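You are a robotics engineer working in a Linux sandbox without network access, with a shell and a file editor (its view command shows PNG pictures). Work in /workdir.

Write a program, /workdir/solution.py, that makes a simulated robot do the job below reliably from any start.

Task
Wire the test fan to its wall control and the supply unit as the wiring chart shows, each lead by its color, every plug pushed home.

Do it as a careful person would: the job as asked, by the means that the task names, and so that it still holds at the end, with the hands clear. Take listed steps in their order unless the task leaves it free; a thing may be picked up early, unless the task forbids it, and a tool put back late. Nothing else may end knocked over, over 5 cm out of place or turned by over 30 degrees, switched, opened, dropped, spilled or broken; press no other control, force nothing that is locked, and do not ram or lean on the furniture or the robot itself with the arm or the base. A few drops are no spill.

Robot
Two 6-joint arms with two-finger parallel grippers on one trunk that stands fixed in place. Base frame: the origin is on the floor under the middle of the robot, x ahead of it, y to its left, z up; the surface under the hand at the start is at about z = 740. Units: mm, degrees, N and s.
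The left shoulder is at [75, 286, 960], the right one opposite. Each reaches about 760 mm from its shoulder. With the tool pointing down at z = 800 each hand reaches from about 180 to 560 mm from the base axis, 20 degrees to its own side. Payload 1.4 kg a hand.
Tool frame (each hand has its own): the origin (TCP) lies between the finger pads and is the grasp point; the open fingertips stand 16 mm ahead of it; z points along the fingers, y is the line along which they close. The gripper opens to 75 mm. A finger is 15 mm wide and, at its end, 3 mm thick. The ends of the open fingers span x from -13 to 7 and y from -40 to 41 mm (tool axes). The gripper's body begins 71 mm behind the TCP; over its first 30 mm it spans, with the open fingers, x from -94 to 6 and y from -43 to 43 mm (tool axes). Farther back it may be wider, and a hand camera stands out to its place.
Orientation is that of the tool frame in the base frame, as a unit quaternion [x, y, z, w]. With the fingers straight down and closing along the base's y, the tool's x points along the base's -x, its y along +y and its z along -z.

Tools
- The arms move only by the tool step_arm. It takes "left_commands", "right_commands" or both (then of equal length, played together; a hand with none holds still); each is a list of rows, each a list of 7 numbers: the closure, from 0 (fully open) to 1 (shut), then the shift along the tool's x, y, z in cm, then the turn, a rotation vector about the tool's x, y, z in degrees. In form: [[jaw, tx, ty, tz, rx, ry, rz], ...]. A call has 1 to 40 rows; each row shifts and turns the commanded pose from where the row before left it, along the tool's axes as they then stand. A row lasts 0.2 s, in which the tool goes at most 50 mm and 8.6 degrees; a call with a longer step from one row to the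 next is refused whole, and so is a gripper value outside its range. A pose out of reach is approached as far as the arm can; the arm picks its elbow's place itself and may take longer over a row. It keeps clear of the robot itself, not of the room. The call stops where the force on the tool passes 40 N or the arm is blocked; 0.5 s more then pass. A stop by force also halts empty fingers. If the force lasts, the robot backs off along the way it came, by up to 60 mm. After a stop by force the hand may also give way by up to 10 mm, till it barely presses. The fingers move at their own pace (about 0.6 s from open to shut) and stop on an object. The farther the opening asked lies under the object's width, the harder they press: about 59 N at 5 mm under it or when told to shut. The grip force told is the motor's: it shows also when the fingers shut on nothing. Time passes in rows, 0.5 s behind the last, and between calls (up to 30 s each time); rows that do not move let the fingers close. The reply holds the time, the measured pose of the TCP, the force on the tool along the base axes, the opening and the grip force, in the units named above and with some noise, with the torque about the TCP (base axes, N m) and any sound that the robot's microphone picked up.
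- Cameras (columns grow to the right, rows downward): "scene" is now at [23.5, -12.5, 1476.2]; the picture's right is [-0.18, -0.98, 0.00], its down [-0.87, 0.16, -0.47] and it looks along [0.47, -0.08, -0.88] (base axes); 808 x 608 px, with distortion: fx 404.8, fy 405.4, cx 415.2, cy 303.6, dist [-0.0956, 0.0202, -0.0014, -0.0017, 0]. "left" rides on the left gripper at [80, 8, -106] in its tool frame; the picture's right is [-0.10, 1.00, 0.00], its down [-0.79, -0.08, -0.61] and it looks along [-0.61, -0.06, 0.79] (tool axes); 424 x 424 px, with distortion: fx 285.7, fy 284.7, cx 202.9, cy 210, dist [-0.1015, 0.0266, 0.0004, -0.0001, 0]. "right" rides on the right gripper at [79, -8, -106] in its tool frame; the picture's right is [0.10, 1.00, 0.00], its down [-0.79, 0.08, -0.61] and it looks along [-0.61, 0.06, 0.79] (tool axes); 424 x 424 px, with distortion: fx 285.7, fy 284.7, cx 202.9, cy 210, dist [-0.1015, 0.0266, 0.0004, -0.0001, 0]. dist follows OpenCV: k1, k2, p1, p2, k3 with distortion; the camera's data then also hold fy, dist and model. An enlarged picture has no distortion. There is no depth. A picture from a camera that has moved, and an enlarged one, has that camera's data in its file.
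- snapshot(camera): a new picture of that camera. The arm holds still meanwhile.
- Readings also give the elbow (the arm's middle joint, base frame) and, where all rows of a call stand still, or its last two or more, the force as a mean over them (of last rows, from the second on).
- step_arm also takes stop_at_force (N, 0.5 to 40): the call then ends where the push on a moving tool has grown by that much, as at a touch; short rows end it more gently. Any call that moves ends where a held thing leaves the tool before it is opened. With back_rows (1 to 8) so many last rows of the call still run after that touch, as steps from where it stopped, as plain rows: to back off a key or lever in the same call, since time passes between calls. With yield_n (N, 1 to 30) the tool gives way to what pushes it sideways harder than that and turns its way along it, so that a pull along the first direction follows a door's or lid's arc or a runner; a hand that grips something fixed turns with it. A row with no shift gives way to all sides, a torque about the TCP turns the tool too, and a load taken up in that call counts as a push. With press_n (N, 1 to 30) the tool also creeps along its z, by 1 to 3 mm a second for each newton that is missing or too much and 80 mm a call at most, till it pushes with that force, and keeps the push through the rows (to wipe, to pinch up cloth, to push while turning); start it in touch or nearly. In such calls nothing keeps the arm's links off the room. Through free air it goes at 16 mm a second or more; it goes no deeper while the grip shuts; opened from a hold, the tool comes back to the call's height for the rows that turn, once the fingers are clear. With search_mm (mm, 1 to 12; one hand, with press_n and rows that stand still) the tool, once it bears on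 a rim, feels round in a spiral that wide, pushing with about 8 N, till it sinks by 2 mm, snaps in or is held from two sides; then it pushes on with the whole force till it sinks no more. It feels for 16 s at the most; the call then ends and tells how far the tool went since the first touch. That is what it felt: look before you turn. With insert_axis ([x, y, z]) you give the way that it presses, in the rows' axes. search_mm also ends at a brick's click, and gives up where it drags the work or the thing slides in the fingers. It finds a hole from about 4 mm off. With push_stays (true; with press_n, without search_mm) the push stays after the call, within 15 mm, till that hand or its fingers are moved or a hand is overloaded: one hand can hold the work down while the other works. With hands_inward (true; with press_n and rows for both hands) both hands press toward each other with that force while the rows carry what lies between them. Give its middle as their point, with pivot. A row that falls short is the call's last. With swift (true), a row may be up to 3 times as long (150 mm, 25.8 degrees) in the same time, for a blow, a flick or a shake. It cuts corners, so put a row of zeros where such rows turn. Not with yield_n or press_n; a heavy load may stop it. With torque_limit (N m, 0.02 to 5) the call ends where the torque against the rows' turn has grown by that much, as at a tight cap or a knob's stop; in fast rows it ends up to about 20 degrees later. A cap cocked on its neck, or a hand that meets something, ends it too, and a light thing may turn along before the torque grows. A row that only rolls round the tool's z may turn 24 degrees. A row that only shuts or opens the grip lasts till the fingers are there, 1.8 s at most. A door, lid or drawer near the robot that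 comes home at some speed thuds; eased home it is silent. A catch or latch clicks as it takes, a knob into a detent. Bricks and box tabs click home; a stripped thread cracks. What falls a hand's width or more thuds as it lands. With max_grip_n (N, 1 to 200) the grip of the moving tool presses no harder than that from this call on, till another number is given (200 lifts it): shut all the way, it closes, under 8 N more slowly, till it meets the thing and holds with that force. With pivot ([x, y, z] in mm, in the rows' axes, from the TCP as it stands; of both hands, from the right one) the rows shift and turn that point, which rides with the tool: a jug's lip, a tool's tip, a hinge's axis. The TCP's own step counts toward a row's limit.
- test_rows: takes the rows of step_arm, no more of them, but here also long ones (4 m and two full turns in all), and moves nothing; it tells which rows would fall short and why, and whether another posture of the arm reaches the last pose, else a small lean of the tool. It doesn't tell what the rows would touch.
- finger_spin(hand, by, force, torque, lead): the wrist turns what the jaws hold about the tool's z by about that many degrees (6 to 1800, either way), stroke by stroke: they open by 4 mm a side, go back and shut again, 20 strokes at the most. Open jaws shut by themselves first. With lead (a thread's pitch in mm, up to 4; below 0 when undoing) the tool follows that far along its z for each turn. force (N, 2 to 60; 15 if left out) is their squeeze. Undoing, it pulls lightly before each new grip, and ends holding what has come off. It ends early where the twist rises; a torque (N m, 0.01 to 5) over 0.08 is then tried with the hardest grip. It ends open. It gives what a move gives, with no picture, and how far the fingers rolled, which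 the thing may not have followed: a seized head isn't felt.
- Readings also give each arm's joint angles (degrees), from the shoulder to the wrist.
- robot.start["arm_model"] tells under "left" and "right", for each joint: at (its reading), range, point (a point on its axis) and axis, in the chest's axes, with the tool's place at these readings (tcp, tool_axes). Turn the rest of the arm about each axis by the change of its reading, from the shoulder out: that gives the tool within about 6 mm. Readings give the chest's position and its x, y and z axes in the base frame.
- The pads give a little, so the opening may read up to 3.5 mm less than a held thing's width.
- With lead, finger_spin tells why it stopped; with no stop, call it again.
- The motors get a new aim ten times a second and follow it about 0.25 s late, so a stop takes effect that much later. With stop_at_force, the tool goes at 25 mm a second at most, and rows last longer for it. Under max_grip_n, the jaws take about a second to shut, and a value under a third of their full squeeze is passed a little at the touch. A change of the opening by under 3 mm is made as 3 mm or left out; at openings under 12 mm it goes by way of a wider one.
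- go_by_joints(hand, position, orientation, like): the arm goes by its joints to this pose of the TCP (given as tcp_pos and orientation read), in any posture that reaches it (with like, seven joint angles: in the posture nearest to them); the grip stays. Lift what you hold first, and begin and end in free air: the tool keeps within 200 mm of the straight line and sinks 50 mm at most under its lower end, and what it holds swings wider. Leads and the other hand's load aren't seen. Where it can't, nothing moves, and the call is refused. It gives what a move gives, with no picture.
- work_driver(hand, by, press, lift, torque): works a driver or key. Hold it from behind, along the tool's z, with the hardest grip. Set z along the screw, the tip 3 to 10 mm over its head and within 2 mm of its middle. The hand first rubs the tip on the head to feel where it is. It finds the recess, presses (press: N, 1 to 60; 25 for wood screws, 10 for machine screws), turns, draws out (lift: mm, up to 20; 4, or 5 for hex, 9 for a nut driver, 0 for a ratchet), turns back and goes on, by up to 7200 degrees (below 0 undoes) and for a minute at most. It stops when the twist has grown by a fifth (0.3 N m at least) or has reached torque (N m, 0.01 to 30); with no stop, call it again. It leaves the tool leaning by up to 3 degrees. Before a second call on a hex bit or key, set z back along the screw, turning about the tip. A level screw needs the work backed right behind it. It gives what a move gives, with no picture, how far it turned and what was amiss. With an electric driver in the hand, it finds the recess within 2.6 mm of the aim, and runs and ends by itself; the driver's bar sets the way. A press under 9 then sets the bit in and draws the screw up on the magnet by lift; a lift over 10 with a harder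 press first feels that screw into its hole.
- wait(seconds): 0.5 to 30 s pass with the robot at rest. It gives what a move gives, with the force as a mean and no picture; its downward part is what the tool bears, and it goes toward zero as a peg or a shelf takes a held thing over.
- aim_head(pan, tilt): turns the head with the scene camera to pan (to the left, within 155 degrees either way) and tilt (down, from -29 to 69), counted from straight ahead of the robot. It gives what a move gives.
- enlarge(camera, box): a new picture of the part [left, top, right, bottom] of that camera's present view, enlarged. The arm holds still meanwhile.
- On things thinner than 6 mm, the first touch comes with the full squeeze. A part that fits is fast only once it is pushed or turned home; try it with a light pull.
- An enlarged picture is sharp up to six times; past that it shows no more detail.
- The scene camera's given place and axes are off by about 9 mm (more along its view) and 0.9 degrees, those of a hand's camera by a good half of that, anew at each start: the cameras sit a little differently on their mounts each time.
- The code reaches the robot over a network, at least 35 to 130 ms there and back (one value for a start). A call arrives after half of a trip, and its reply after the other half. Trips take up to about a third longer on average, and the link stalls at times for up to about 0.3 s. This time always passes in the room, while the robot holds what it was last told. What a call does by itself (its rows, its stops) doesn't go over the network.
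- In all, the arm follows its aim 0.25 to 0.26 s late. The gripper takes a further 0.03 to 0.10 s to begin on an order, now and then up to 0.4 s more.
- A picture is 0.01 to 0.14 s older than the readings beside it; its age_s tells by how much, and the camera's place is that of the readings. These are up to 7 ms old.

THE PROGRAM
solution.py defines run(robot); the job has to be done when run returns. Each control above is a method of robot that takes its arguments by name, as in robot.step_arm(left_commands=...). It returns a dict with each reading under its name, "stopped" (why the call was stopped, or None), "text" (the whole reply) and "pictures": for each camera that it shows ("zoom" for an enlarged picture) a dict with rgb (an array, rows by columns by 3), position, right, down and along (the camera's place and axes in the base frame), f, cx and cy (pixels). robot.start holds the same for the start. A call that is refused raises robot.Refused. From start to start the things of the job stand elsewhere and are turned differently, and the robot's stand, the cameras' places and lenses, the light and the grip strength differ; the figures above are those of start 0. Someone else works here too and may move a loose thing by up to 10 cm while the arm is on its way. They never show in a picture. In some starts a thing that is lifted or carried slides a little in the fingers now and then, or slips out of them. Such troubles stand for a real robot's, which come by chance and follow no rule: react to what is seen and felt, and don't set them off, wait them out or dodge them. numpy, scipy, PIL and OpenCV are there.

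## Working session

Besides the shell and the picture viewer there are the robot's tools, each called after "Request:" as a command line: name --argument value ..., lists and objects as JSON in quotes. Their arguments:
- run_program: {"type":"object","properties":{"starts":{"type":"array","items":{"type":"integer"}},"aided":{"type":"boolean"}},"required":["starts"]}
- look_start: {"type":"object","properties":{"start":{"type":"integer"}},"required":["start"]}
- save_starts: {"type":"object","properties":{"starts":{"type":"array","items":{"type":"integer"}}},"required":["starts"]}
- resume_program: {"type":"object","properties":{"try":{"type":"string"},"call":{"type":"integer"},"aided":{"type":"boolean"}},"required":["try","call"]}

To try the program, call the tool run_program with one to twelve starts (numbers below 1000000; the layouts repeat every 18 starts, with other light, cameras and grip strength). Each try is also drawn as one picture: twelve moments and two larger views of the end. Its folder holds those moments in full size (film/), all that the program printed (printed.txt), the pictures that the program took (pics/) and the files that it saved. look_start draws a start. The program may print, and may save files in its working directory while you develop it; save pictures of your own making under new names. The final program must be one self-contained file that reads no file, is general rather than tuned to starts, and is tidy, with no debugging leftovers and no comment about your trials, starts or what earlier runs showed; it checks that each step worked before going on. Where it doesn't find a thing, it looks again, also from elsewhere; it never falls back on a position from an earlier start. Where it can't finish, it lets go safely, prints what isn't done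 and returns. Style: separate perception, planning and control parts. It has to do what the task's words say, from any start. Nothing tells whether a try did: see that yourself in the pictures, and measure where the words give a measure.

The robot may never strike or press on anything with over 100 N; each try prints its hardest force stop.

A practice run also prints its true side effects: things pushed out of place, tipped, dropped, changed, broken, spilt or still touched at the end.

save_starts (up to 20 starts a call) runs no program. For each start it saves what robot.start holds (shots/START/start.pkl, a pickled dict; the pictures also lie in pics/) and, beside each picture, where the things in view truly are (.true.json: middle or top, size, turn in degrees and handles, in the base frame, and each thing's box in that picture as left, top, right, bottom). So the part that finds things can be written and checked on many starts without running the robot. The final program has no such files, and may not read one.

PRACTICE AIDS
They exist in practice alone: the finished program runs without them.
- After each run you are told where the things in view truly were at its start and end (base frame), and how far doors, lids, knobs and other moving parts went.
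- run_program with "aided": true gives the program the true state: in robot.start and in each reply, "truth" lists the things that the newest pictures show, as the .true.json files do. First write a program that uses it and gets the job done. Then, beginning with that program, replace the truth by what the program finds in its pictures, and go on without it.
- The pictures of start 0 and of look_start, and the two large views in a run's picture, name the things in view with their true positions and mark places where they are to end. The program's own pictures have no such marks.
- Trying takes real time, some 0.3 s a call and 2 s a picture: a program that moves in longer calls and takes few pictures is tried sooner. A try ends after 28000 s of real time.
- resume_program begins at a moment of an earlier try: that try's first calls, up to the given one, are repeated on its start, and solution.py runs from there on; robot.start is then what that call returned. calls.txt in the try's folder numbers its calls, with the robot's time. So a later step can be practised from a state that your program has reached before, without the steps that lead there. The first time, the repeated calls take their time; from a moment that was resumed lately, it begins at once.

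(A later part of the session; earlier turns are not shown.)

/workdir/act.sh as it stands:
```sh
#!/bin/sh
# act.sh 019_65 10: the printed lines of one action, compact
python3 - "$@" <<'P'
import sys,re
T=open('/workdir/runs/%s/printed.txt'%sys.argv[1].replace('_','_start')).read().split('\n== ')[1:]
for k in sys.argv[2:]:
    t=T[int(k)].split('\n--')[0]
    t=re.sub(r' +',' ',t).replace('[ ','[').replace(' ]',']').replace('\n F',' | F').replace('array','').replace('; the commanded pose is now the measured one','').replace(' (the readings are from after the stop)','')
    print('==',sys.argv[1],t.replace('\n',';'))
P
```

```bash
cd /workdir; cat src/p5_kinematics.py src/p7_control.py
```

```text
# ======================================================================================
# Planning
# ======================================================================================

FINGERS_DOWN = pose_of(0, np.diag([-1.0, 1.0, -1.0]))


def grasp(radius, opening, tilt=0.0, roll=0.0):
    """The heel's pose in the frame of a lying plug or cord, with the lower fingertip on the bench."""
    depth = (radius - (opening / 2 + FINGER_SECTIONS[0, 2]) * abs(np.sin(np.radians(roll)))) / np.cos(np.radians(roll))
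    return turn(X * roll) @ shift(-Z * depth) @ turn(-Y * tilt) @ FINGERS_DOWN


PLUG_OPENING, CORD_OPENING, RELEASE_OPENING = 24.0, 17.0, 19.0
# To plug in, the hand leans back from the pin far enough to keep its fingers and body off the units.
PLUG_GRASP = shift(-X * 24.0) @ grasp(BODY_RADIUS, PLUG_OPENING, tilt=40.0)
HOVER = shift((-10, 0, 55))
STAND_OFF = shift((-40, 0, 45))
OFF_PLUG = inverse(PLUG_GRASP) @ shift((-12, 0, 18)) @ PLUG_GRASP  # in the heel frame
PARKED = np.array([0.0, -32, 105, 32, 90, 0])


def seat(socket, roll):
    """The pose of a plug that is home in this socket, rolled about its pin."""
    return shift(SOCKETS[socket]) @ turn(X * roll)


class Kinematics:
    """One arm's joints for poses of its heel in the base frame, from the robot's own model."""
    STIFFNESS = np.radians([80e3, 80e3, 80e3, 10e3, 10e3, 10e3])  # N mm a degree
    GREATEST_LEAD = 26.5  # a joint much farther behind its command counts as blocked
    STRAIGHTEST_ELBOW = 28.0

    def __init__(self, start, hand):
        model, used = start["arm_model"][hand], [0, 1, 3, 4, 5, 6]
        chest = Z * start["chest position"][2]
        self.limits, self.home = np.array(model["range"])[used], np.array(model["at"])[used]
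        self.limits[2, 0] = self.STRAIGHTEST_ELBOW
        self.points, self.axes = np.array(model["point"])[used] + chest, unit(model["axis"])[used]
        axes = Rotation.from_matrix(np.transpose(model["tool_axes"])).as_matrix()
        self.heel = pose_of(model["tcp"] + chest, axes) @ shift(HEEL)
        square = np.array([0.0, 0, 90, 90, 90, 0])
        (self.heel, self.points, self.axes), self.home = self.chain(square), square
        wrist = np.r_[self.points[5, :2], self.points[4, 2]]
        self.wrist, self.drop = moved(inverse(self.heel), wrist), self.points[3, 2] - wrist[2]
        self.upper_arm, self.forearm = np.diff(self.points[1:4, ::2], axis=0)

    def chain(self, joints):
        """The heel's pose, and a point and the axis of each joint, at these joint angles."""
        pose, points, axes = np.eye(4), [], []
        for point, axis, angle in zip(self.points, self.axes, joints - self.home):
            points.append(moved(pose, point))
            axes.append(pose[:3, :3] @ axis)
            pose = pose @ nudge(np.r_[0, 0, 0, axis * angle], point)
        return pose @ self.heel, np.array(points), np.array(axes)

    def slopes(self, joints):
        """The heel's shift and turn (rows) for a degree of each joint (columns)."""
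        heel, points, axes = self.chain(joints)
        return np.hstack([np.radians(np.cross(axes, heel[:3, 3] - points)), axes]).T

    def joints(self, heels):
        """The joint angles for one pose or many; out of reach, the elbow is past its limit."""
        x, y, z = np.moveaxis(heels[..., :3, :3] @ self.wrist + heels[..., :3, 3], -1, 0)
        x, y = x - self.points[0, 0], y - self.points[0, 1]
        swing = np.arctan2(y, x)
        ahead, left, up = np.moveaxis(heels[..., :3, :3] @ FINGERS_DOWN[:3, :3], (-2, -1), (0, 1))
        ahead, left = np.cos(swing) * ahead + np.sin(swing) * left, np.cos(swing) * left - np.sin(swing) * ahead
        pitch, roll = np.arctan2(ahead[2], up[2]), np.arctan2(left[0], left[1])
        side = -np.arcsin(np.clip(left[2], -1, 1))
        out = np.hypot(x, y) - self.points[1, 0] + self.points[0, 0] + self.drop * np.sin(pitch)
        rise = z - self.points[1, 2] + self.drop * np.cos(pitch)
        upper, fore = length(self.upper_arm), length(self.forearm)
        bend = np.arccos(np.clip((out ** 2 + rise ** 2 - upper ** 2 - fore ** 2) / (2 * upper * fore), -1, 1))
        shoulder = np.arctan2(out, rise) - np.arctan2(fore * np.sin(bend), upper + fore * np.cos(bend))
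        elbow = bend - np.arctan2(*self.forearm) + np.pi / 2 - np.maximum(np.hypot(out, rise) - upper - fore, 0) / 100
        return np.degrees(np.stack([swing * self.axes[0, 2], shoulder, elbow, np.pi + pitch - shoulder - elbow,
                                    np.pi / 2 + side * self.axes[4, 0], roll * self.axes[5, 2]], -1))

    def lead(self, heel, force, point):
        """How far the soft joints' commands must lead for this point of the heel frame to push with the force."""
        slopes = self.slopes(self.joints(heel))
        return (np.degrees(force @ slopes[:3]) + np.cross(heel[:3, :3] @ point, force) @ slopes[3:]) / self.STIFFNESS

    def pushing(self, heel, force, point):
        """The command that holds this pose while its point pushes with the force, or as hard as the joints may."""
        lead = self.lead(heel, force, point)
        return self.chain(self.joints(heel) + lead / max(1, np.abs(lead).max() / self.GREATEST_LEAD))[0]

    def leeway(self, joints):
        """How many degrees the joints keep from the nearest of their limits."""
        return np.minimum(joints - self.limits[:, 0], self.limits[:, 1] - joints).min(-1)


class Calibration:
    """Where an arm's heel truly is in the bench frame: its reading, with learnt corrections.

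    The corrections are an offset for each joint and a shift of the whole arm. A steady part is
    kept from sighting to sighting; a passing part, from play and flex, is found anew each time.
    """
    STEADY = np.diag(np.r_[1.2, 1.2, 1.2, 2.5, 2.5, 2.5, 11, 10, 4] ** 2)
    PASSING = np.diag(np.r_[0.15, 0.2, 0.2, 0.4, 0.4, 0.4, 0.5, 0.5, 0.5] ** 2)

    def __init__(self, kinematics):
        self.kinematics, self.base = kinematics, np.eye(4)
        self.steady, self.passing, self.doubt = np.zeros(9), np.zeros(9), self.STEADY.copy()

    def offset(self, reading, corrections):
        joints = self.kinematics.joints(reading)
        chain = self.kinematics.chain
        return shift(corrections[6:]) @ chain(joints + corrections[:6])[0] @ inverse(chain(joints)[0])

    def true_pose(self, reading):
        return self.base @ self.offset(reading, self.steady + self.passing) @ reading

    def reading_for(self, pose):
        reading = wanted = inverse(self.base) @ pose
        for _ in range(3):
            reading = inverse(self.offset(reading, self.steady + self.passing)) @ wanted
        return reading

    @property
    def motors_frame(self):
        """The bench's pose in the base frame, as this arm's motors have it."""
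        return shift(-self.steady[6:]) @ inverse(self.base)

    def joints_for(self, poses):
        return self.kinematics.joints(self.motors_frame @ poses) - self.steady[:6]

    def pose_at(self, joints):
        return inverse(self.motors_frame) @ self.kinematics.chain(joints + self.steady[:6])[0]

    def joint_path(self, start, end):
        """Poses after start, up to end, along which every joint turns evenly."""
        first, last = self.joints_for(start), self.joints_for(end)
        count = int(max(np.abs(last - first).max() / 5, length(turn_of(inverse(start) @ end)) / 6)) + 2
        return [self.pose_at(joints) for joints in np.linspace(first, last, count)[1:-1]] + [end]

    def learn(self, reading, pose, spread, lasting=True):
        """Take in a sighting of the heel; spread is that of its shift and turn along the bench's axes."""
        expected = self.base @ self.offset(reading, self.steady) @ reading
        miss = np.r_[pose[:3, 3] - expected[:3, 3], turn_of(pose @ inverse(expected))]
        slopes = np.hstack([self.kinematics.slopes(self.kinematics.joints(reading) + self.steady[:6]), np.eye(6, 3)])
        slopes = np.kron(np.eye(2), self.base[:3, :3]) @ slopes
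        doubt = self.doubt * lasting
        gain = slopes.T @ np.linalg.inv(slopes @ (doubt + self.PASSING) @ slopes.T + np.diag(np.square(spread)))
        self.steady += doubt @ gain @ miss
        self.passing = self.PASSING @ gain @ miss
        self.doubt -= doubt @ gain @ slopes @ doubt


# ======================================================================================
# Control
# ======================================================================================

class Trouble(Exception):
    """A step didn't work out."""


@contextmanager
def reported(occasion):
    """Tell of a trouble and go on."""
    try:
        yield
    except Trouble as trouble:
        print(f"{occasion}: {trouble}.")


class Link:
    """The robot, with its latest readings and a count of the snaps that it has heard."""

    def __init__(self, robot):
        self.robot, self.reading, self.snaps = robot, robot.start, 0

    def call(self, control, **arguments):
        try:
            reply = getattr(self.robot, control)(**arguments)
        except self.robot.Refused as refusal:
            raise Trouble(f"the robot refused {control}: {refusal}") from refusal
        if "left_tcp_pos" in reply:
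            self.reading = reply
        self.snaps += "snap" in str(reply.get("heard"))
        return reply

    def picture(self, camera, box=None):
        if box is None:
            return self.call("snapshot", camera=camera)["pictures"][camera]
        return self.call("enlarge", camera=camera, box=box)["pictures"]["zoom"]


class Arm:
    """One arm with its gripper and camera. Poses are the heel's true ones, in the bench frame."""
    MOST_ROWS = 40

    def __init__(self, link, hand):
        self.link, self.hand = link, hand
        self.kinematics = Kinematics(link.robot.start, hand)
        self.calibration = Calibration(self.kinematics)
        self.command, self.command_known, self.closure = self.reading, True, 0.0
        self.lens = View(link.robot.start["pictures"][hand])
        self.mount, self.mount_known = inverse(self.reading) @ self.lens.given_pose, False
        self.measure_mount(self.lens)

    @property
    def reading(self):
        position, orientation = (self.link.reading[f"{self.hand}_{name}"] for name in ("tcp_pos", "orientation"))
        return pose_of(position, Rotation.from_quat(orientation).as_matrix()) @ shift(HEEL)

    @property
    def pose(self):
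        return self.calibration.true_pose(self.reading)

    @property
    def lag(self):
        """How far the command lies beyond the reading, along the bench's axes."""
        return self.calibration.base[:3, :3] @ (self.command - self.reading)[:3, 3]

    @property
    def opening(self):
        return self.link.reading[f"{self.hand}_width"]

    def measure_mount(self, view):
        """Find where the camera sits on the hand, from a picture that shows the fingers well."""
        view.pose = self.mount
        mount = fit_camera_mount(view, self.opening)
        if mount is not None:
            self.mount, self.mount_known = mount, True

    def look(self, around=None):
        """A new view of the hand camera, enlarged around these points, and its mask of the fingers."""
        self.lens.pose = self.pose @ self.mount
        box = None if around is None else self.lens.box_around(around)
        view = View(self.link.picture(self.hand, box), self.lens.pose)
        return view, beside_fingers(view, self.pose, self.opening)

    def rows(self, commands):
        tcps = [pose @ shift(-HEEL) for pose in [self.command, *commands]]
        steps = [inverse(before) @ after for before, after in zip(tcps, tcps[1:])]
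        return {f"{self.hand}_commands": [np.r_[self.closure, step[:3, 3] / 10, turn_of(step)].tolist()
                                          for step in steps]}

    def reaches(self, poses):
        """Whether the robot itself holds these poses to be in reach, one after the other."""
        picks = np.unique(np.linspace(0, len(poses) - 1, self.MOST_ROWS).round().astype(int))
        commands = [self.calibration.reading_for(poses[k]) for k in picks]
        return "fall short" not in self.link.call("test_rows", **self.rows(commands))["text"]

    def send(self, commands):
        """Play commands, one a row; they are poses as the motors would read them."""
        for first in range(0, len(commands), self.MOST_ROWS):
            part = commands[first:first + self.MOST_ROWS]
            reply = self.link.call("step_arm", **self.rows(part))
            if reply["stopped"] or "out of reach" in reply["text"]:
                self.command, self.command_known = self.reading, False
                raise Trouble(f"the {self.hand} arm didn't get there: {reply['stopped'] or 'out of reach'}")
            self.command = part[-1]

    def move(self, *poses, speed=30.0):
        """Go through the poses in straight lines, at so many millimetres a row."""
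        commands = [self.command]
        for pose in poses:
            commands += straight_path(commands[-1], self.calibration.reading_for(pose), speed, 7.0)
        self.send(commands[1:])

    def move_by(self, way, speed=4.0):
        """Shift the command, so that the lead it has against the joints' friction is kept."""
        goal = shift(way @ self.calibration.base[:3, :3]) @ self.command
        self.send(straight_path(self.command, goal, speed, 7.0))

    def travel(self, room, goal, carrying=False):
        poses, _ = room.route(self.calibration, self.calibration.true_pose(self.command), goal, carrying)
        self.move(*poses, speed=22 if carrying else 40)

    def park(self, room):
        """Draw the arm back out of the view and out of the other arm's way."""
        self.calibration.passing[:] = 0
        parked = self.calibration.pose_at(PARKED)
        with suppress(Trouble):
            self.travel(room, parked)
        if not self.command_known:
            command = self.calibration.reading_for(parked)
            tcp = command @ shift(-HEEL)
            reply = self.link.call("go_by_joints", hand=self.hand, position=tcp[:3, 3].tolist(),
                                   orientation=Rotation.from_matrix(tcp[:3, :3]).as_quat().tolist(),
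                                   like=np.insert(PARKED, 2, 0).tolist())
            if reply["stopped"]:
                self.command = self.reading
                raise Trouble(f"the {self.hand} arm didn't get back: {reply['stopped']}")
            self.command, self.command_known = command, True

    def settle(self, pose, tolerance):
        """Go to a pose nearby and make up for what the joints' friction holds back."""
        self.move(pose, speed=10)
        for _ in range(3):
            miss = pose[:3, 3] - self.pose[:3, 3]
            if length(miss) > tolerance:
                self.move_by(0.8 * miss)

    def push(self, pose, force, point):
        """Hold a pose while this point of the heel frame pushes with a force."""
        goal = self.kinematics.pushing(self.calibration.reading_for(pose), force @ self.calibration.base[:3, :3], point)
        self.send(straight_path(self.command, goal, 20, 5, at_least=2))

    def ease_off(self):
        """Take a push back, in two stages, as the arm straightens out."""
        for share in (0.7, 1.0):
            path = straight_path(self.command, self.reading, 20, 5, at_least=2)
            self.send(path[:int(np.ceil(share * len(path)))])

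    def set_opening(self, opening):
        """The opening to take up in the next move."""
        self.closure = 1 - opening / FULL_OPENING

    def open_to(self, opening):
        self.set_opening(opening)
        self.send([self.command] * 2)
```

```bash
cd /workdir && ./act.sh 020_95 1 | cut -c1-220 | head -90; cat exp/hooks.py | head -120
```

```text
== 020_95 59 t83 PlugIn left blue ->5 roll -40 from [-33. 150.] 64; 62 sight (([-3.6, 40.2, 0.]), ([0., 0., -0.])); 64 sight (([-1.3, 1.1, 0.]), ([0., 0., 0.])); 68 touch z 0.3 lag -6.3; 69 in hand [2.9 -1.4 -0.7] [0. 2.

# ---- dev hooks (not part of the final program)
def _describe(a):
    n=type(a).__name__
    if n=='Relay': return '%s %s %s at %s op %d lean %s by %s yaw %.0f'%(n,a.hand,a.colour,a.taken[:2,3].round(),a.opening,np.degrees(np.arcsin(a.taken[2,:2])).round(),(a.laid-a.taken)[:2,3].round(),turn_of(a.laid@inverse(a.taken))[2])
    return '%s %s %s ->%d roll %d'%(n,a.hand,a.colour,a.socket,a.roll)+(' from %s %.0f'%(a.plug[:2,3].round(),heading(a.plug[:3,0])) if n=='PlugIn' else ' gap %.1f'%a.gap)
_L=[None]
def _n():
    L=_L[0]; return len(L.log) if isinstance(L,Logged) else L.i
def _wrap(owner,name,after=None,before=None):
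    f=owner[name] if isinstance(owner,dict) else getattr(owner,name)
    def g(*a,**k):
        if before: before(*a,**k)
        r=f(*a,**k)
        if after: after(r,*a,**k)
        return r
    owner.__setitem__(name,g) if isinstance(owner,dict) else setattr(owner,name,g)
_wrap(Job,'do',before=lambda j,a:print('== %d t%.0f'%(_n(),j.link.reading['clock']),_describe(a)),after=lambda r,j,a:isinstance(_L[0],Logged) and _L[0].save())
_wrap(Job,'survey',after=lambda r,j:print('-- %d survey'%_n(),' '.join('%s:%d%s'%(l.colour,arc_lengths(l.cord)[-1],''.join('S' if l.sockets[e] is not None else 'p' if l.plugs[e] is not None else '?' for e in(0,1))) for l in j.leads),{k:round(float(g),1) for k,g in j.gaps.items() if g}))
_wrap(Job,'leave_plug',before=lambda j,arm,a,i:print('   LEFT',a.socket,'snapped' if i.snapped else 'NOT snapped %.1f'%i.tip[0]))
def _lb(c,reading,pose,spread,lasting=True):
    if lasting: e=c.true_pose(reading); print('   %d learn'%_n(),spread[0],(pose-e)[:3,3].round(1),turn_of(pose@inverse(e)).round(1))
_wrap(Calibration,'learn',before=_lb)
_wrap(Insertion,'watch',after=lambda r,s:print('    %d d %.1f'%(_n(),s.tip[0]),s.spot[1:].round(1),'rear',s.on_axis(-24)[1:].round(1),'lag %.0f'%s.arm.lag[0]))
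_wrap(Insertion,'push',after=lambda r,s,tip,force:print('     F',force.round(1),'SNAP' if s.snapped else ''))
_wrap(globals(),'plug_in_hand',after=lambda r,*a,**k:print('   %d in hand'%_n(),off_grasp(r).round(1),turn_of(PLUG_GRASP@r).round(1)))
_wrap(globals(),'sight_plug',after=lambda r,v,f,c,e,*a:print('   %d sight'%_n(),None if r is None else ((body_middle(r)-body_middle(e)).round(1),turn_of(r@inverse(e)).round(0))))
_wrap(globals(),'sight_leads',after=lambda r,*a:print('   %d sight_leads'%_n(),r))
_wrap(globals(),'touch_down',after=lambda r,arm,h:print('   %d touch z %.1f lag %.1f'%(_n(),arm.pose[2,3],arm.lag[2])))
_wrap(Arm,'open_to',after=lambda r,arm,o:o==0 and print('   width',arm.opening))
_run=run
def run(robot):
    L=_L[0]=robot if type(robot).__name__=='Replay' else Logged(robot)
    try: _run(L)
    except Exception: _tb.print_exc()
    if L is not robot: L.save(); print(' \n'*3000)
_S=[]
_wrap(globals(),'find_leads',after=lambda r,v,*a:_S.append(dict(n=_n(),jpg=cv2.imencode('.jpg',v.rgb)[1],cam=dict(f=v.focus[0],cx=v.centre[0],cy=v.centre[1],position=v.pose[:3,3],right=-Y,down=-X,along=-Z),leads=[(l.colour,l.cord,l.plugs,l.sockets) for l in r])))
def _keep(r,j):
    _S[-1].update(action=None if r is None else (type(r).__name__,dict(vars(r))),base=j.arms['right'].calibration.base,gaps=dict(j.gaps),steady={h:a.calibration.steady.copy() for h,a in j.arms.items()})
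_wrap(Job,'next_action',after=_keep)
_wrap(Job,'survey',after=lambda r,j:_pickle.dump(_S,open(getattr(_L[0],'__dict__',{}).get('d','.')+'/surveys.pkl','wb')))
_C=[]; _K=[0]
_wrap(Link,'picture',after=lambda *a:_K.__setitem__(0,_K[0]+1))
def _case(name):
    def f(r,v,free,*a):
        if isinstance(v,list): a=(free,*a); v,free=v[-1]
        if r is None and 'sockets' in name: print('   %d %s None'%(_n(),name))
        a=[[(l.colour,l.cord,l.plugs,l.sockets) for l in x] if isinstance(x,list) and x and isinstance(x[0],Lead) else x for x in a]
        _C.append(dict(name=name,n=_n(),k=_K[0]-1,pose=v.pose.copy(),free=cv2.imencode('.png',np.uint8(free*255))[1],args=a,result=r,action=_S[-1].get('action') if _S else None))
    _wrap(globals(),name,after=f)
for _x in('sight_plug','sight_leads','fit_plug_in_hand','find_sockets','track_sockets'): _case(_x)
def _dump(*a):
    d=getattr(_L[0],'__dict__',{}).get('d','.'); _pickle.dump(_C,open(d+'/cases.pkl','wb'))
    if d=='.': _pickle.dump(_S,open('surveys.pkl','wb'))
_wrap(Job,'do',after=_dump)

_G={}
_wrap(globals(),'socket_gap',after=lambda r,v,s:_G.__setitem__(s,r))
_wrap(Job,'check_sockets',after=lambda r,j:print('   gaps',' '.join('-' if g is None else '%.1f'%g for g in _G.values())))
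```

```bash
cd /workdir && ls runs/ | tail -3; d=$(ls -d runs/*020*start95 2>/dev/null | head -1); echo $d; head -20 $d/printed.txt; ./act.sh 020_95 1 8 12 14 | fold -w 3000
```

```text
020_start91
020_start94
020_start95
runs/020_start95
   7 learn 0.5 [19.2 -2.6  6.7] [-6.  -0.   2.3]
   10 learn 0.5 [ 3.8 -1.   4.6] [-0.2  1.6 -0.1]
   13 learn 0.5 [-2.4 -0.7 -7.3] [ 0.3 -0.3 -0.2]
   17 learn 0.5 [ 20.9 -33.6   4.7] [-0.7  0.6  1.1]
   20 learn 0.5 [ 0.2  2.1 -0.7] [0.1 0.6 0.3]
   23 learn 0.5 [ 3.5 -4.7  3.3] [-0.6  1.5 -0.3]
   gaps - - - - - - - - - -
-- 30 survey red:426pp green:602pp blue:346pp white:526pp black:362p? {}
== 31 t47 Relay right blue at [ -25. -258.] op 17 lean [-15. -12.] by [-47.  80.] yaw 25
   34 sight_leads [ 4.5 -1.5  0. ]
   36 sight_leads [ 0.  -0.5  0. ]
   43 touch z 6.7 lag -8.4
   width 2.0
   44 learn 12 [-4.5  2.  -3. ] [0. 0. 0.]
   gaps - - - - - - - - - -
-- 58 survey red:426pp green:602pp blue:345pp white:522pp black:362p? {}
== 59 t83 PlugIn left blue ->5 roll -40 from [-33. 150.] 64
   62 sight (array([-3.6, 40.2,  0. ]), array([ 0.,  0., -0.]))
   64 sight (array([-1.3,  1.1,  0. ]), array([0., 0., 0.]))
   68 touch z 0.3 lag -6.3
== 020_95 59 t83 PlugIn left blue ->5 roll -40 from [-33. 150.] 64; 62 sight (([-3.6, 40.2, 0.]), ([0., 0., -0.])); 64 sight (([-1.3, 1.1, 0.]), ([0., 0., 0.])); 68 touch z 0.3 lag -6.3; 69 in hand [2.9 -1.4 -0.7] [0. 2.1 -0.2]; 74 touch z 0.4 lag -7.2; 75 in hand [-0.9 2.1 -0.6] [0. 2.4 -0.2]; width 10.2; 79 learn 0.5 [-2.1 3.8 -0.8] [-0. 0.2 0.4]; 80 in hand [-3.8 0.3 0.2] [-0. 2.6 0.2]; 82 in hand [-3.9 0.3 0.2] [0. 2.6 0.2]; 83 d -19.5 [-1.8 -4.] rear [-0.7 0.2] lag 3; 85 d -13.6 [-1. 1.1] rear [-0.2 4.] lag 0; 87 d -10.1 [-1. 0.4] rear [-0.3 2.5] lag 1; 89 d -7.0 [-1. 0.5] rear [-0.4 2.] lag 1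; 91 d -4.2 [-1. -0.3] rear [-0.6 0.7] lag 0; 93 d -2.2 [0.8 0.6] rear [1. 1.2] lag 1; 95 d -0.4 [0.4 -0.5] rear [0.5 -0.2] lag 1; 97 d 1.9 [-0.5 -0.3] rear [-0.5 -0.4] lag 1; 99 d 3.9 [0.2 -0.1] rear [0.1 -0.5] lag 1; 101 d 5.9 [0. -0.7] rear [-0.3 -1.5] lag 1; 103 d 9.5 [1. 1.] rear [0.5 -0.5] lag 0; 105 d 11.5 [0. 0.6] rear [-0.6 -1.3] lag 0; 107 d 13.3 [0.3 0.1] rear [-0.5 -2.2] lag 0; 109 d 15.5 [-1. 0.] rear [-1.9 -2.6] lag 0 | F [9. 0. 0.] ; 111 d 15.1 [-0.5 9.9] rear [-1.4 5.9] lag 45 | F [12. 0.8 -3.1] ; 113 d 15.1 [-0.1 5.3] rear [-1.5 2.6] lag 59 | F [15. 1.4 -4.3] ; 115 d 15.2 [-0.1 5.3] rear [-1.4 2.6] lag 69 | F [18. 2.1 -5.] ; 117 d 15.2 [0. 5.3] rear [-1.4 2.6] lag 81 | F [20. 2.7 -5.] ; 119 d 15.2 [0. 5.3] rear [-1.4 2.6] lag 90;At socket 6: the left arm didn't get there: stopped in row 2 (left hand): the force on the tool passed its limit at 40 N.; 123 d 14.0 [6. 3.7] rear [3.8 1.5] lag -1; LEFT 5 NOT snapped 14.0; gaps - - - - - - - - - -
== 020_95 424 t469 Relay left black at [-105. -134.] op 17 lean [-15. 0.] by [6. 0.] yaw -50; 427 sight_leads None;With the black lead: the black lead isn't where it was seen.; gaps - - - -2.0 - -2.0 -1.5 - - -
== 020_95 522 t619 PlugIn left black ->3 roll 30 from [-64. -160.] 26; 525 sight None;With the black lead: the black plug isn't where it was seen.; gaps - - - - - -2.0 -1.5 - - -
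== 020_95 544 t661 PlugIn left red ->4 roll -50 from [-102. 78.] 74; 547 sight (([-3.5, 45.1, 0.]), ([0., 0., -2.])); 549 sight (([0.6, -1.3, 0.]), ([0., 0., -0.])); 553 touch z 1.7 lag -7.6; 554 in hand [-3.3 1.1 -0.5] [-0. 1.4 0.1]; 560 touch z 1.6 lag -8.4; 561 in hand [-2.1 2.4 -0.5] [0. 1.2 0.4]; width 10.8; 565 learn 0.5 [-0.4 1.6 0.] [0. 0.6 0.3]; 566 in hand [-3. 0.4 0.] [0. 2. 0.4]; 568 in hand [-1. 0.3 -0.4] [0. 1.7 -0.2]; 569 track_sockets None; 569 d -13.1 [-9.6 0.8] rear [-7.8 3.2] lag 1; 571 track_sockets None; 571 d -12.3 [-9. -2.3] rear [-6.7 0.5] lag 3; 573 track_sockets None; 573 d -12.0 [-8.4 -2.8] rear [-5.7 0.4] lag 6; 575 track_sockets None; 575 d -11.9 [-8.4 -3.3] rear [-5.1 0.4] lag 10; 577 track_sockets None; 577 d -11.7 [-8.4 -3.5] rear [-4.7 0.7] lag 13; 579 track_sockets None; 579 d -11.6 [-8.2 -3.9] rear [-3.8 0.7] lag 16; 581 track_sockets None; 581 d -11.7 [-8.4 -4.2] rear [-3.6 1.] lag 19; 583 track_sockets None; 583 d -11.8 [-8.1 -4.1] rear [-2.7 1.7] lag 23; 585 track_sockets None; 585 d -11.6 [-8.2 -4.1] rear [-2.4 2.] lag 26; 587 track_sockets None; 587 d -11.3 [-7.8 -4.3] rear [-1.4 2.4] lag 29; 589 track_sockets None; 589 d -11.2 [-7.9 -4.3] rear [-1. 2.8] lag 32; 591 track_sockets None; 591 d -11.2 [-7.7 -4.2] rear [-0.2 3.3] lag 35; 593 track_sockets None; 593 d -10.6 [-7. -4.] rear [0.6 3.4] lag 38;At socket 5: the left arm didn't get there: stopped in row 2 (left hand): the arm was blocked (hand on something outside).; 597 track_sockets None; 597 d -16.0 [-13.9 -6.4] rear [-5. 2.6] lag 0; 602 learn 0.5 [-0.1 0.7 -0.6] [-0. 0.5 0.1]; 603 in hand [-1.1 0.3 -0.3] [0. 1.9 -0.5]; 605 in hand [-0.9 0.3 -0.3] [-0. 1.9 -0.6]; 606 d -13.7 [-11.5 -2.9] rear [-10. -0.5] lag -2; 608 d -14.0 [-11.6 -3.9] rear [-9.5 -1.] lag 1; 610 d -14.7 [-11.7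 -4.1] rear [-8.8 -0.4] lag 4; 612 d -14.9 [-11.9 -4.2] rear [-8.2 0.3] lag 8; 614 d -15.4 [-12.1 -4.3] rear [-7.5 0.8] lag 11; 616 d -15.4 [-12.1 -4.3] rear [-6.7 1.4] lag 14; 618 d -15.6 [-12.3 -4.2] rear [-5.8 2.1] lag 17; 620 d -15.7 [-12.4 -4.2] rear [-5.1 2.4] lag 20; 622 d -15.9 [-12.6 -4.3] rear [-4.5 2.9] lag 23; 624 d -16.5 [-12.9 -4.3] rear [-3.9 3.5] lag 26; 626 d -16.4 [-13.4 -4.4] rear [-3.6 3.8] lag 29; 628 d -16.7 [-13.8 -4.3] rear [-3.2 4.] lag 32;At socket 5: the left arm didn't get there: stopped in row 3 (left hand): the arm was blocked (hand on something outside).; 632 d -16.5 [-14.8 -2.1] rear [-2.4 5.8] lag -1; LEFT 4 NOT snapped -23.3; gaps - - - - - -2.0 -1.5 - - -
```

```bash
cd /workdir && cat src/p3_things.py
```

```text
def fitted_bench(sockets, fit):
    """The pose that turns coordinates of the assumed bench frame into those of the real one."""
    return inverse(nudge(fit.values[:6], SOCKETS[sockets].mean(0)))


def rings_seen(fit):
    """For each socket of a ring fit, the share of its rim that was found."""
    return fit.found.reshape(-1, len(RING_WAYS)).mean(1)


def sockets_around(socket):
    return np.flatnonzero(length(SOCKETS - SOCKETS[socket]) < 125)


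def find_sockets(view, free, reach):
    """From a whole picture of a hand camera, the correction of its pose; None if unsure."""
    sockets = np.flatnonzero(view.contains(view.project(SOCKETS), -25))
    if len(sockets) < 2:
        return None
    changes = grid(np.linspace(-0.5, 0.5, 7) * reach, [0], [0], np.linspace(-0.15, 0.15, 7) * reach, [0],
                   np.linspace(-0.1, 0.1, 3) * reach).reshape(-1, 6)
    spread = np.repeat((0.5, 0.15), 3) * reach
    fit = fit_rings(view, sockets, free, search_rings(view, sockets, free, reach, changes), spread)
    return fitted_bench(sockets, fit) if np.sum(rings_seen(fit) > 0.4) >= 2 and fit.support > 0.5 else None


def track_sockets(view, free, sockets):
    """The small correction of a hand camera's pose that these sockets' rings ask for; None if unsure."""
    start = search_rings(view, sockets, free, 9, np.outer((0, -3, 3), np.eye(6)[0]))
    fit = fit_rings(view, sockets, free, start, [2, 4, 4, 0.5, 0.3, 0.3])
    return fitted_bench(sockets, fit) if rings_seen(fit).sum() > 0.7 and fit.support > 0.5 else None


def guess_benches(view, count=3):
    """Likely poses of the bench in the base frame, from the supply unit's yellow label."""
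    cell = 4.0
    places = grid(np.arange(0, 1100, cell), np.arange(-800, 800, cell), [BENCH_TOP + UNIT_HEIGHT])[:, :, 0]
    pixels = view.project(places)
    red, green, blue = np.moveaxis(sampled(blurred(view.log, 1.0), pixels), -1, 0)
    yellow = np.minimum(red, green) - blue
    offsets = grid(np.arange(-18, 19), np.arange(-18, 19), [0])[:, :, 0] * cell
    yaws, scores = np.arange(-90, 90, 3), []
    for yaw in yaws:
        deep, wide, _ = np.moveaxis(moved(turn(-Z * yaw), offsets), -1, 0)
        in_deep, in_wide = np.abs(deep) < LABEL_SIZE[1] / 2, np.abs(wide) < LABEL_SIZE[0] / 2
        parts = [in_deep & in_wide]
        parts += [in_wide & (np.abs(side * deep - LABEL_SIZE[1] / 2 - 6) < 5) for side in (1, -1)]
        parts += [in_deep & (np.abs(side * wide - LABEL_SIZE[0] / 2 - 7) < 6) for side in (1, -1)]
        inside, *rims = [cv2.filter2D(yellow, -1, np.float32(part / part.sum())) for part in parts]
        scores.append(inside - (np.max(rims, 0) + np.mean(rims, 0)) / 2)
    best, guesses = np.max(scores, 0) * view.contains(pixels), []
    for _ in range(count):
        at = np.unravel_index(best.argmax(), best.shape)
        yaw = yaws[np.argmax([score[at] for score in scores])]
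        yaw += 180 * (abs(wrapped(yaw - heading(places[at]))) > 90)
        guesses.append(level_pose(places[at], yaw) @ shift(-LABEL_CENTRE))
        best[length(places - places[at]) < 80] = 0
    return guesses


def confirm_bench(view):
    """The correction of a guessed bench frame, from a close view of its sockets; None if they don't show."""
    sockets, middle = np.arange(len(SOCKETS)), SOCKETS.mean(0)
    sight, free = unit(middle - view.pose[:3, 3]), view.beside([])
    changes = [np.r_[moved(nudge(np.r_[sight * farther, 0, 0, yaw], LABEL_CENTRE), middle) - middle, 0, 0, yaw]
               for yaw in np.arange(-5, 5.1, 0.5) for farther in (-10, 0, 10)]
    fit = fit_rings(view, sockets, free, search_rings(view, sockets, free, 18, changes), [20, 20, 10, 0.7, 0.7, 5])
    return fitted_bench(sockets, fit) if np.sum(rings_seen(fit) > 0.7) >= 8 else None


# ---------------------------------------- fingers -------------------------------------

# Cross-sections of a finger in the heel frame: z, how far it reaches along -x, its thickness.
FINGER_SECTIONS = np.array([(0, 10.5, 2.9), (-13, 28, 5.1), (-27.5, 40, 7.55), (-45, 62, 14.8),
                            (-67, 75, 24), (-85, 75, 27)])


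def fit_camera_mount(view, opening):
    """The hand camera's pose in the heel frame, from the fingers' outline; None if unsure."""
    nominal = view.pose
    corners = np.array([(0, 0.3, 0)] + [(0, thick, z) for z, _, thick in FINGER_SECTIONS[[0, 2, 4]]])
    shares = (np.linspace(0.3, 0.7, 8), np.linspace(0.1, 0.9, 16), np.linspace(0.08, 0.9, 24))
    points = np.concatenate([a + np.outer(s, b - a) for a, b, s in zip(corners, corners[1:], shares)])
    tangents = np.repeat(unit(np.diff(corners, axis=0)), [len(s) for s in shares], 0)
    points, tangents, outward = (np.concatenate([a, a * (1, -1, 1)])
                                 for a in (points + Y * opening / 2, tangents, np.cross(X, tangents)))
    grey = blurred(view.log.mean(2), 1.0)
    offsets = grid(np.arange(-15, 16), np.arange(-15, 16), np.arange(-20, 21, 2)).reshape(-1, 3) @ nominal[:3, :3].T
    pixels = view.project(points[::2] - offsets[:, None])
    across = image_normals(view, points, tangents, outward)[1][::2] * 1.2 * view.pixels_per_mm(np.zeros(3))
    contrast = np.clip(sampled(grey, pixels + across) - sampled(grey, pixels - across), -0.3, 0.5)
    start = offsets[np.argmax((contrast * view.contains(pixels)).sum(1))]

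    def outline(values):
        view.pose = nudge(values) @ nominal
        pixels, normals = image_normals(view, points, tangents, outward)
        return pixels, normals, view.contains(pixels)

    fit = fit_outline(view.even(1.0).mean(2), outline, np.r_[start, 0, 0, 0], 0,
                      [8, 8, 8, 0.5, 0.5, 0.8], [6, 4, 3, 2, 2], 0.03)
    return nudge(fit.values) @ nominal if fit.support > 0.7 else None


def beside_fingers(view, heel, opening, margin=0.7):
    """A mask of a hand camera's picture that is 0 on the gripper and 1 elsewhere."""
    solids = [box_corners((-45, 0, -92), (45, 45, 10))]
    for side, pair in product((1, -1), zip(FINGER_SECTIONS, FINGER_SECTIONS[1:])):
        solids.append([(x, side * (opening / 2 + y), z + margin) for z, reach, thick in pair
                       for x in (0, -reach) for y in (-margin, thick + margin)])
    return view.beside(moved(heel, solid) for solid in solids)


# ---------------------------------------- plugs and cords -----------------------------

HUES = {"red": unit([2, -1, -1]), "green": unit([-1.3, 1.8, -0.5]), "blue": unit([-1, -0.15, 1.15])}


def ramp(values, low, high):
    return np.clip((values - low) / (high - low), 0, 1).astype(np.float32)


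def bare_bench(view):
    """A mask that is 1 where the view shows the bench top, clear of the units."""
    columns, rows = (np.arange(2, size, 4) for size in view.size)
    ground, eye = view.at_height(grid(columns, rows), 0), view.pose[:3, 3]
    x, y, _ = ground.T
    bare = (x > BENCH_FRONT + 4) & (x < UNIT_DEPTH) & (y > BENCH_RIGHT + 4) & (y < BENCH_LEFT - 4)
    for centre, half in FIXTURES:
        low, high = ((centre + side * (half + 1.5) - eye) / (ground - eye + 1e-9) for side in (-1, 1))
        bare &= np.maximum(np.minimum(low, high).max(1), 0) > np.maximum(low, high).min(1)
    return cv2.resize(np.float32(bare).reshape(len(columns), -1).T, tuple(view.size))


def disc(diameter):
    return cv2.getStructuringElement(cv2.MORPH_ELLIPSE, (int(diameter) // 2 * 2 + 1,) * 2)


def tints(rgb, on_bench, pixels_per_mm):
    """For each lead's colour, how much each pixel looks like it, judged against the grey bench."""
    smooth = blurred(rgb.astype(np.float32), max(0.6, 0.35 * pixels_per_mm))
    grey, chroma = np.log(smooth.mean(2) + 12), np.log(smooth + 12)
    ground = cv2.resize(grey, None, fx=0.8 / pixels_per_mm, fy=0.8 / pixels_per_mm, interpolation=cv2.INTER_AREA)
    ground = cv2.morphologyEx(cv2.morphologyEx(ground, cv2.MORPH_CLOSE, disc(21)), cv2.MORPH_OPEN, disc(21))
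    light = grey - cv2.resize(ground, grey.shape[::-1])
    chroma -= chroma.mean(2, keepdims=True)
    chroma -= np.median(chroma[on_bench | ~on_bench.any()], 0)
    strength = length(chroma) + 1e-6
    result = {colour: ramp(strength, 0.17, 0.38) * ramp(chroma @ hue / strength, 0.7, 0.88)
              for colour, hue in HUES.items()}
    plain = ramp(strength, 0.34, 0.2)
    result["white"] = plain * ramp(light, 0.03, 0.2)
    shadows = cv2.dilate(ramp(np.max(list(result.values()), 0), 0.6, 1), disc(7 * pixels_per_mm))
    dark = plain * ramp(light + 0.35 * shadows, -0.3, -0.7)
    result["black"] = cv2.morphologyEx(dark, cv2.MORPH_CLOSE, disc(4.5 * pixels_per_mm))  # across its gloss
    return result


def plug_scores(view, tint, middles, yaws):
    """How well level plugs with these body middles and headings cover the tinted pixels."""
    axes, sight = level_way(yaws), unit(middles - view.pose[:3, 3])
    across = np.cross(axes, sight)
    overhang = np.abs(np.sum(axes * sight, 1)) / length(across) * BODY_RADIUS

    def mean(alongs, acrosses, beyond=0.0):
        along, aside = grid(alongs, acrosses).reshape(-1, 2).T
        points = (middles[:, None] + (along + beyond * overhang[:, None])[..., None] * axes[:, None]
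                  + aside[:, None] * unit(across)[:, None])
        return sampled(tint, view.project(points)).mean(1)

    half = BODY_LENGTH / 2
    stripes = [mean(np.linspace(2 - half, half - 2, 5), [aside]) for aside in (-3.6, 0, 3.6)]
    body = (np.mean(stripes, 0) + np.minimum(stripes[0], stripes[2])) / 2
    sleeve = mean((-half - 4, -half - 8, -half - 13, -half - 18), (-0.8, 0.8))
    beside = mean(np.linspace(-half - 10, half, 5), (-8, 8))
    ahead = mean((half + 2, half + 5), (-4, 4), beyond=0.8)
    return 0.7 * body + 0.3 * sleeve - 0.45 * beside - 0.3 * ahead


def search_plug(view, tint, middle, reach, step, yaws):
    """The best level plug with its body's middle within reach of a place: (score, pose)."""
    span = np.arange(-reach, reach + 0.1, step)
    tries = grid(span, span, [0], yaws).reshape(-1, 4)
    scores = plug_scores(view, tint, middle + tries[:, :3], tries[:, 3])
    best = tries[scores.argmax()]
    return scores.max(), level_pose(middle + best[:3], best[3]) @ shift(X * BODY_LENGTH / 2)


def body_middle(plug):
    return moved(plug, -X * BODY_LENGTH / 2)


PLUG_FLANKS = np.array([(x, BODY_RADIUS) for x in np.linspace(1.5 - BODY_LENGTH, -1.5, 12)]
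                       + [(-BODY_LENGTH - SLEEVE_LENGTH * s, np.interp(s, (0, 1), SLEEVE_RADII))
                          for s in (0.35, 0.6, 0.85)]
                       + [(x, PIN_RADIUS) for x in (3, 6, 9, 11.5)])
PLUG_PIVOT = -X * BODY_LENGTH * 0.75
PLUG_RIMS = np.array([(x, radius, np.radians(angle)) for x, radius, step
                      in ((0, BODY_RADIUS, 10), (-BODY_LENGTH, BODY_RADIUS, 10), (-BODY_LENGTH, SLEEVE_RADII[0], 15))
                      for angle in np.arange(step / 2 - 180, 180, step)])
PLUG_SILHOUETTE = np.r_[np.ones(2 * len(PLUG_FLANKS), bool), PLUG_RIMS[:, 0] == 0]


def plug_outline(view, plug):
    """The flanks and the rims of a plug: pixels, normals, whether they show."""
    eye = moved(inverse(plug), view.pose[:3, 3])
    near, distance = unit(eye * (0, 1, 1)), max(length(eye[1:]), 2 * BODY_RADIUS)
    flanks = [np.c_[PLUG_FLANKS, side * np.arccos(PLUG_FLANKS[:, 1] / distance)] for side in (1, -1)]
    xs, radii, angles = np.concatenate([*flanks, PLUG_RIMS]).T
    ways = np.outer(np.cos(angles), near) + np.outer(np.sin(angles), np.cross(X, near))
    points = np.outer(xs, X) + radii[:, None] * ways
    on_rim = np.arange(len(xs)) >= 2 * len(PLUG_FLANKS)
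    end_in_view = np.where(xs == 0, eye[0] > 0, eye[0] < -BODY_LENGTH)
    rim_shows = np.where(radii == BODY_RADIUS,
                         (np.cos(angles) > BODY_RADIUS / distance) | (end_in_view & (np.abs(np.sin(angles)) > 0.65)),
                         (eye[0] < -2 * distance) & (np.cos(angles) > -0.4))
    to_body = (np.clip(xs, -BODY_LENGTH, 0) - xs) / (eye[0] - xs + 1e-9)
    behind_body = (to_body > 0) & (length((points + to_body[:, None] * (eye - points))[:, 1:]) < BODY_RADIUS + 0.5)
    tangents = np.where(on_rim[:, None], np.cross(X, ways), X)
    pixels, normals = image_normals(view, moved(plug, points), tangents @ plug[:3, :3].T, ways @ plug[:3, :3].T)
    return pixels, normals, np.where(on_rim, rim_shows, ~behind_body) & view.contains(pixels)


def changed_plug(plug, change):
    """A plug's pose after a change of its x, y, z, pitch and yaw."""
    return plug @ nudge(np.r_[change[:3], 0, change[3:]], PLUG_PIVOT)


def fit_plug(view, free, plug, spread, start):
    """Refine a change of a plug's pose on its outline; spread is that of x, y, z, pitch and yaw in its frame."""
    scale = view.pixels_per_mm(plug[:3, 3])

    def outline(values):
        pixels, normals, shows = plug_outline(view, changed_plug(plug, values))
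        return pixels, normals, shows & (sampled(free, pixels) > 0.99)

    return fit_outline(view.even(max(0.7, 0.18 * scale)), outline, start, 0, spread,
                       [max(2.0, mm * scale) for mm in (0.5, 0.4, 0.4)], 0.015)


def plug_solid(plug, margin=0.5):
    """Points whose hull covers a plug's body and sleeve."""
    rings = ((0, BODY_RADIUS), (-BODY_LENGTH, BODY_RADIUS), (-BODY_LENGTH - SLEEVE_LENGTH, SLEEVE_RADII[1]))
    return moved(plug, np.concatenate([X * x + RING_WAYS * (radius + margin) for x, radius in rings]))


def edge_scores(view, free, plug, changes, width=2.5, wanted=True):
    """How well the picture's edges follow a plug's outline after each of these changes, which differ little."""
    mean, image, scores = changes.mean(0), view.vivid(width / 2), []
    pixels, normals, shows = plug_outline(view, changed_plug(plug, mean))
    shows &= wanted
    slopes = np.array([plug_outline(view, changed_plug(plug, mean + step))[0] - pixels for step in np.eye(5)])
    for batch in np.array_split(changes - mean, len(changes) // 2000 + 1):
        places = (pixels[shows] + np.tensordot(batch, slopes[:, shows], 1)).astype(np.float32)
        across, along = (length(sampled(image, places + way) - sampled(image, places - way))
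                         for way in (width * normals[shows], width * normals[shows, ::-1] * (1, -1)))
        scores.append(np.sum(((across - along) / (across + along + 0.1) - 0.15) * sampled(free, places), 1))
    return np.concatenate(scores)


def locate_plug(looks, expected, spread):
    """Search, from coarse to fine, for a plug's outline within a spread of its expected pose: (pose, support).

    The looks are views from one place, each with its mask.
    """
    sight = unit(PLUG_PIVOT - moved(inverse(expected), looks[0][0].pose[:3, 3]))
    ways = np.eye(5)
    ways[0, :3], ways[2, :3] = sight, unit(np.cross(sight, Y))
    spans, change = 2 * length(ways * spread), np.zeros(5)
    for steps, width in (((8, 0.7, 0.7, 2, 3), 4), ((2.5, 0.3, 0.3, 0.7, 1), 2.5)):
        changes = change + grid(*(np.arange(-(span // step), span // step + 1) * step
                                  for span, step in zip(spans, steps))).reshape(-1, 5) @ ways
        pitched = 1.8 * np.minimum(abs(changes[:, 3] - 1) / 3, 1) ** 2  # most plugs lie level
        scores = sum(edge_scores(*look, expected, changes, width) - pitched for look in looks) - 0.5 * length(changes / spread) ** 2
        spans, change = np.minimum(spans, steps), changes[scores.argmax()]
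    fits = [fit_plug(*look, expected, spread, change) for look in looks]
    change = np.average([fit.values for fit in fits], 0, [fit.support ** 2 + 1e-6 for fit in fits])
    return changed_plug(expected, change), fits[-1].support


def at_height(plug, eye, height):
    """The shift along the line of sight from an eye that brings a plug's middle to a height."""
    sight = body_middle(plug) - eye
    return sight * (height - body_middle(plug)[2]) / sight[2]


def sight_plug(view, free, colour, expected, reach, swing):
    """A lying plug near its expected pose, as a hand camera sees it; None if it isn't there."""
    middle = body_middle(expected)
    tint = tints(view.rgb, (free * bare_bench(view)) > 0.5, view.pixels_per_mm(middle))[colour] * free
    yaws = heading(expected[:3, 0]) + np.arange(-swing, swing + 1, 4)
    score, rough = search_plug(view, tint, middle, reach, 2.0, yaws)
    plug, support = locate_plug([(view, free)], rough, (7, 1.5, 2, 2.5, 4))
    if support < 0.3 or score + support < 0.85:
        return None
    middle = body_middle(plug) + at_height(plug, view.pose[:3, 3], middle[2])
    return level_pose(middle, heading(plug[:3, 0])) @ shift(X * BODY_LENGTH / 2)


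def fit_plug_in_hand(looks, expected, spread):
    """The plug between the fingers, from looks in the heel frame; None if unsure.

    The camera looks almost along the plug. Its distance is judged from its size and, where
    that agrees, more exactly from its expected height over the fingertips.
    """
    plug, support = locate_plug(looks, expected, spread)
    slide = at_height(inverse(expected) @ plug, moved(inverse(expected), looks[0][0].pose[:3, 3]), 0)
    slide *= 0.8 / (1 + (length(slide) / 10) ** 4)
    return shift(expected[:3, :3] @ slide) @ plug if support > 0.33 else None


def socket_gap(view, socket):
    """By how much the plug in a socket stands out of it; None if there is no plug."""
    gap, aside, pitch, yaw = grid(np.arange(-2, 12.1, 0.5), (-0.6, 0, 0.6), np.arange(-9, 4, 3),
                                  np.arange(-6, 7, 1.5)).reshape(-1, 4).T
    lever = np.radians(gap - PLUG_PIVOT[0])
    changes = np.column_stack([-gap, aside - lever * yaw, lever * pitch, pitch, yaw])
    scores = edge_scores(view, view.beside([]), shift(SOCKETS[socket]), changes, 1.6)
    scores -= 2 * (pitch ** 2 + yaw ** 2) / (4 + over(gap)) ** 2
    return gap[scores.argmax()] if scores.max() > 8 else None
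```

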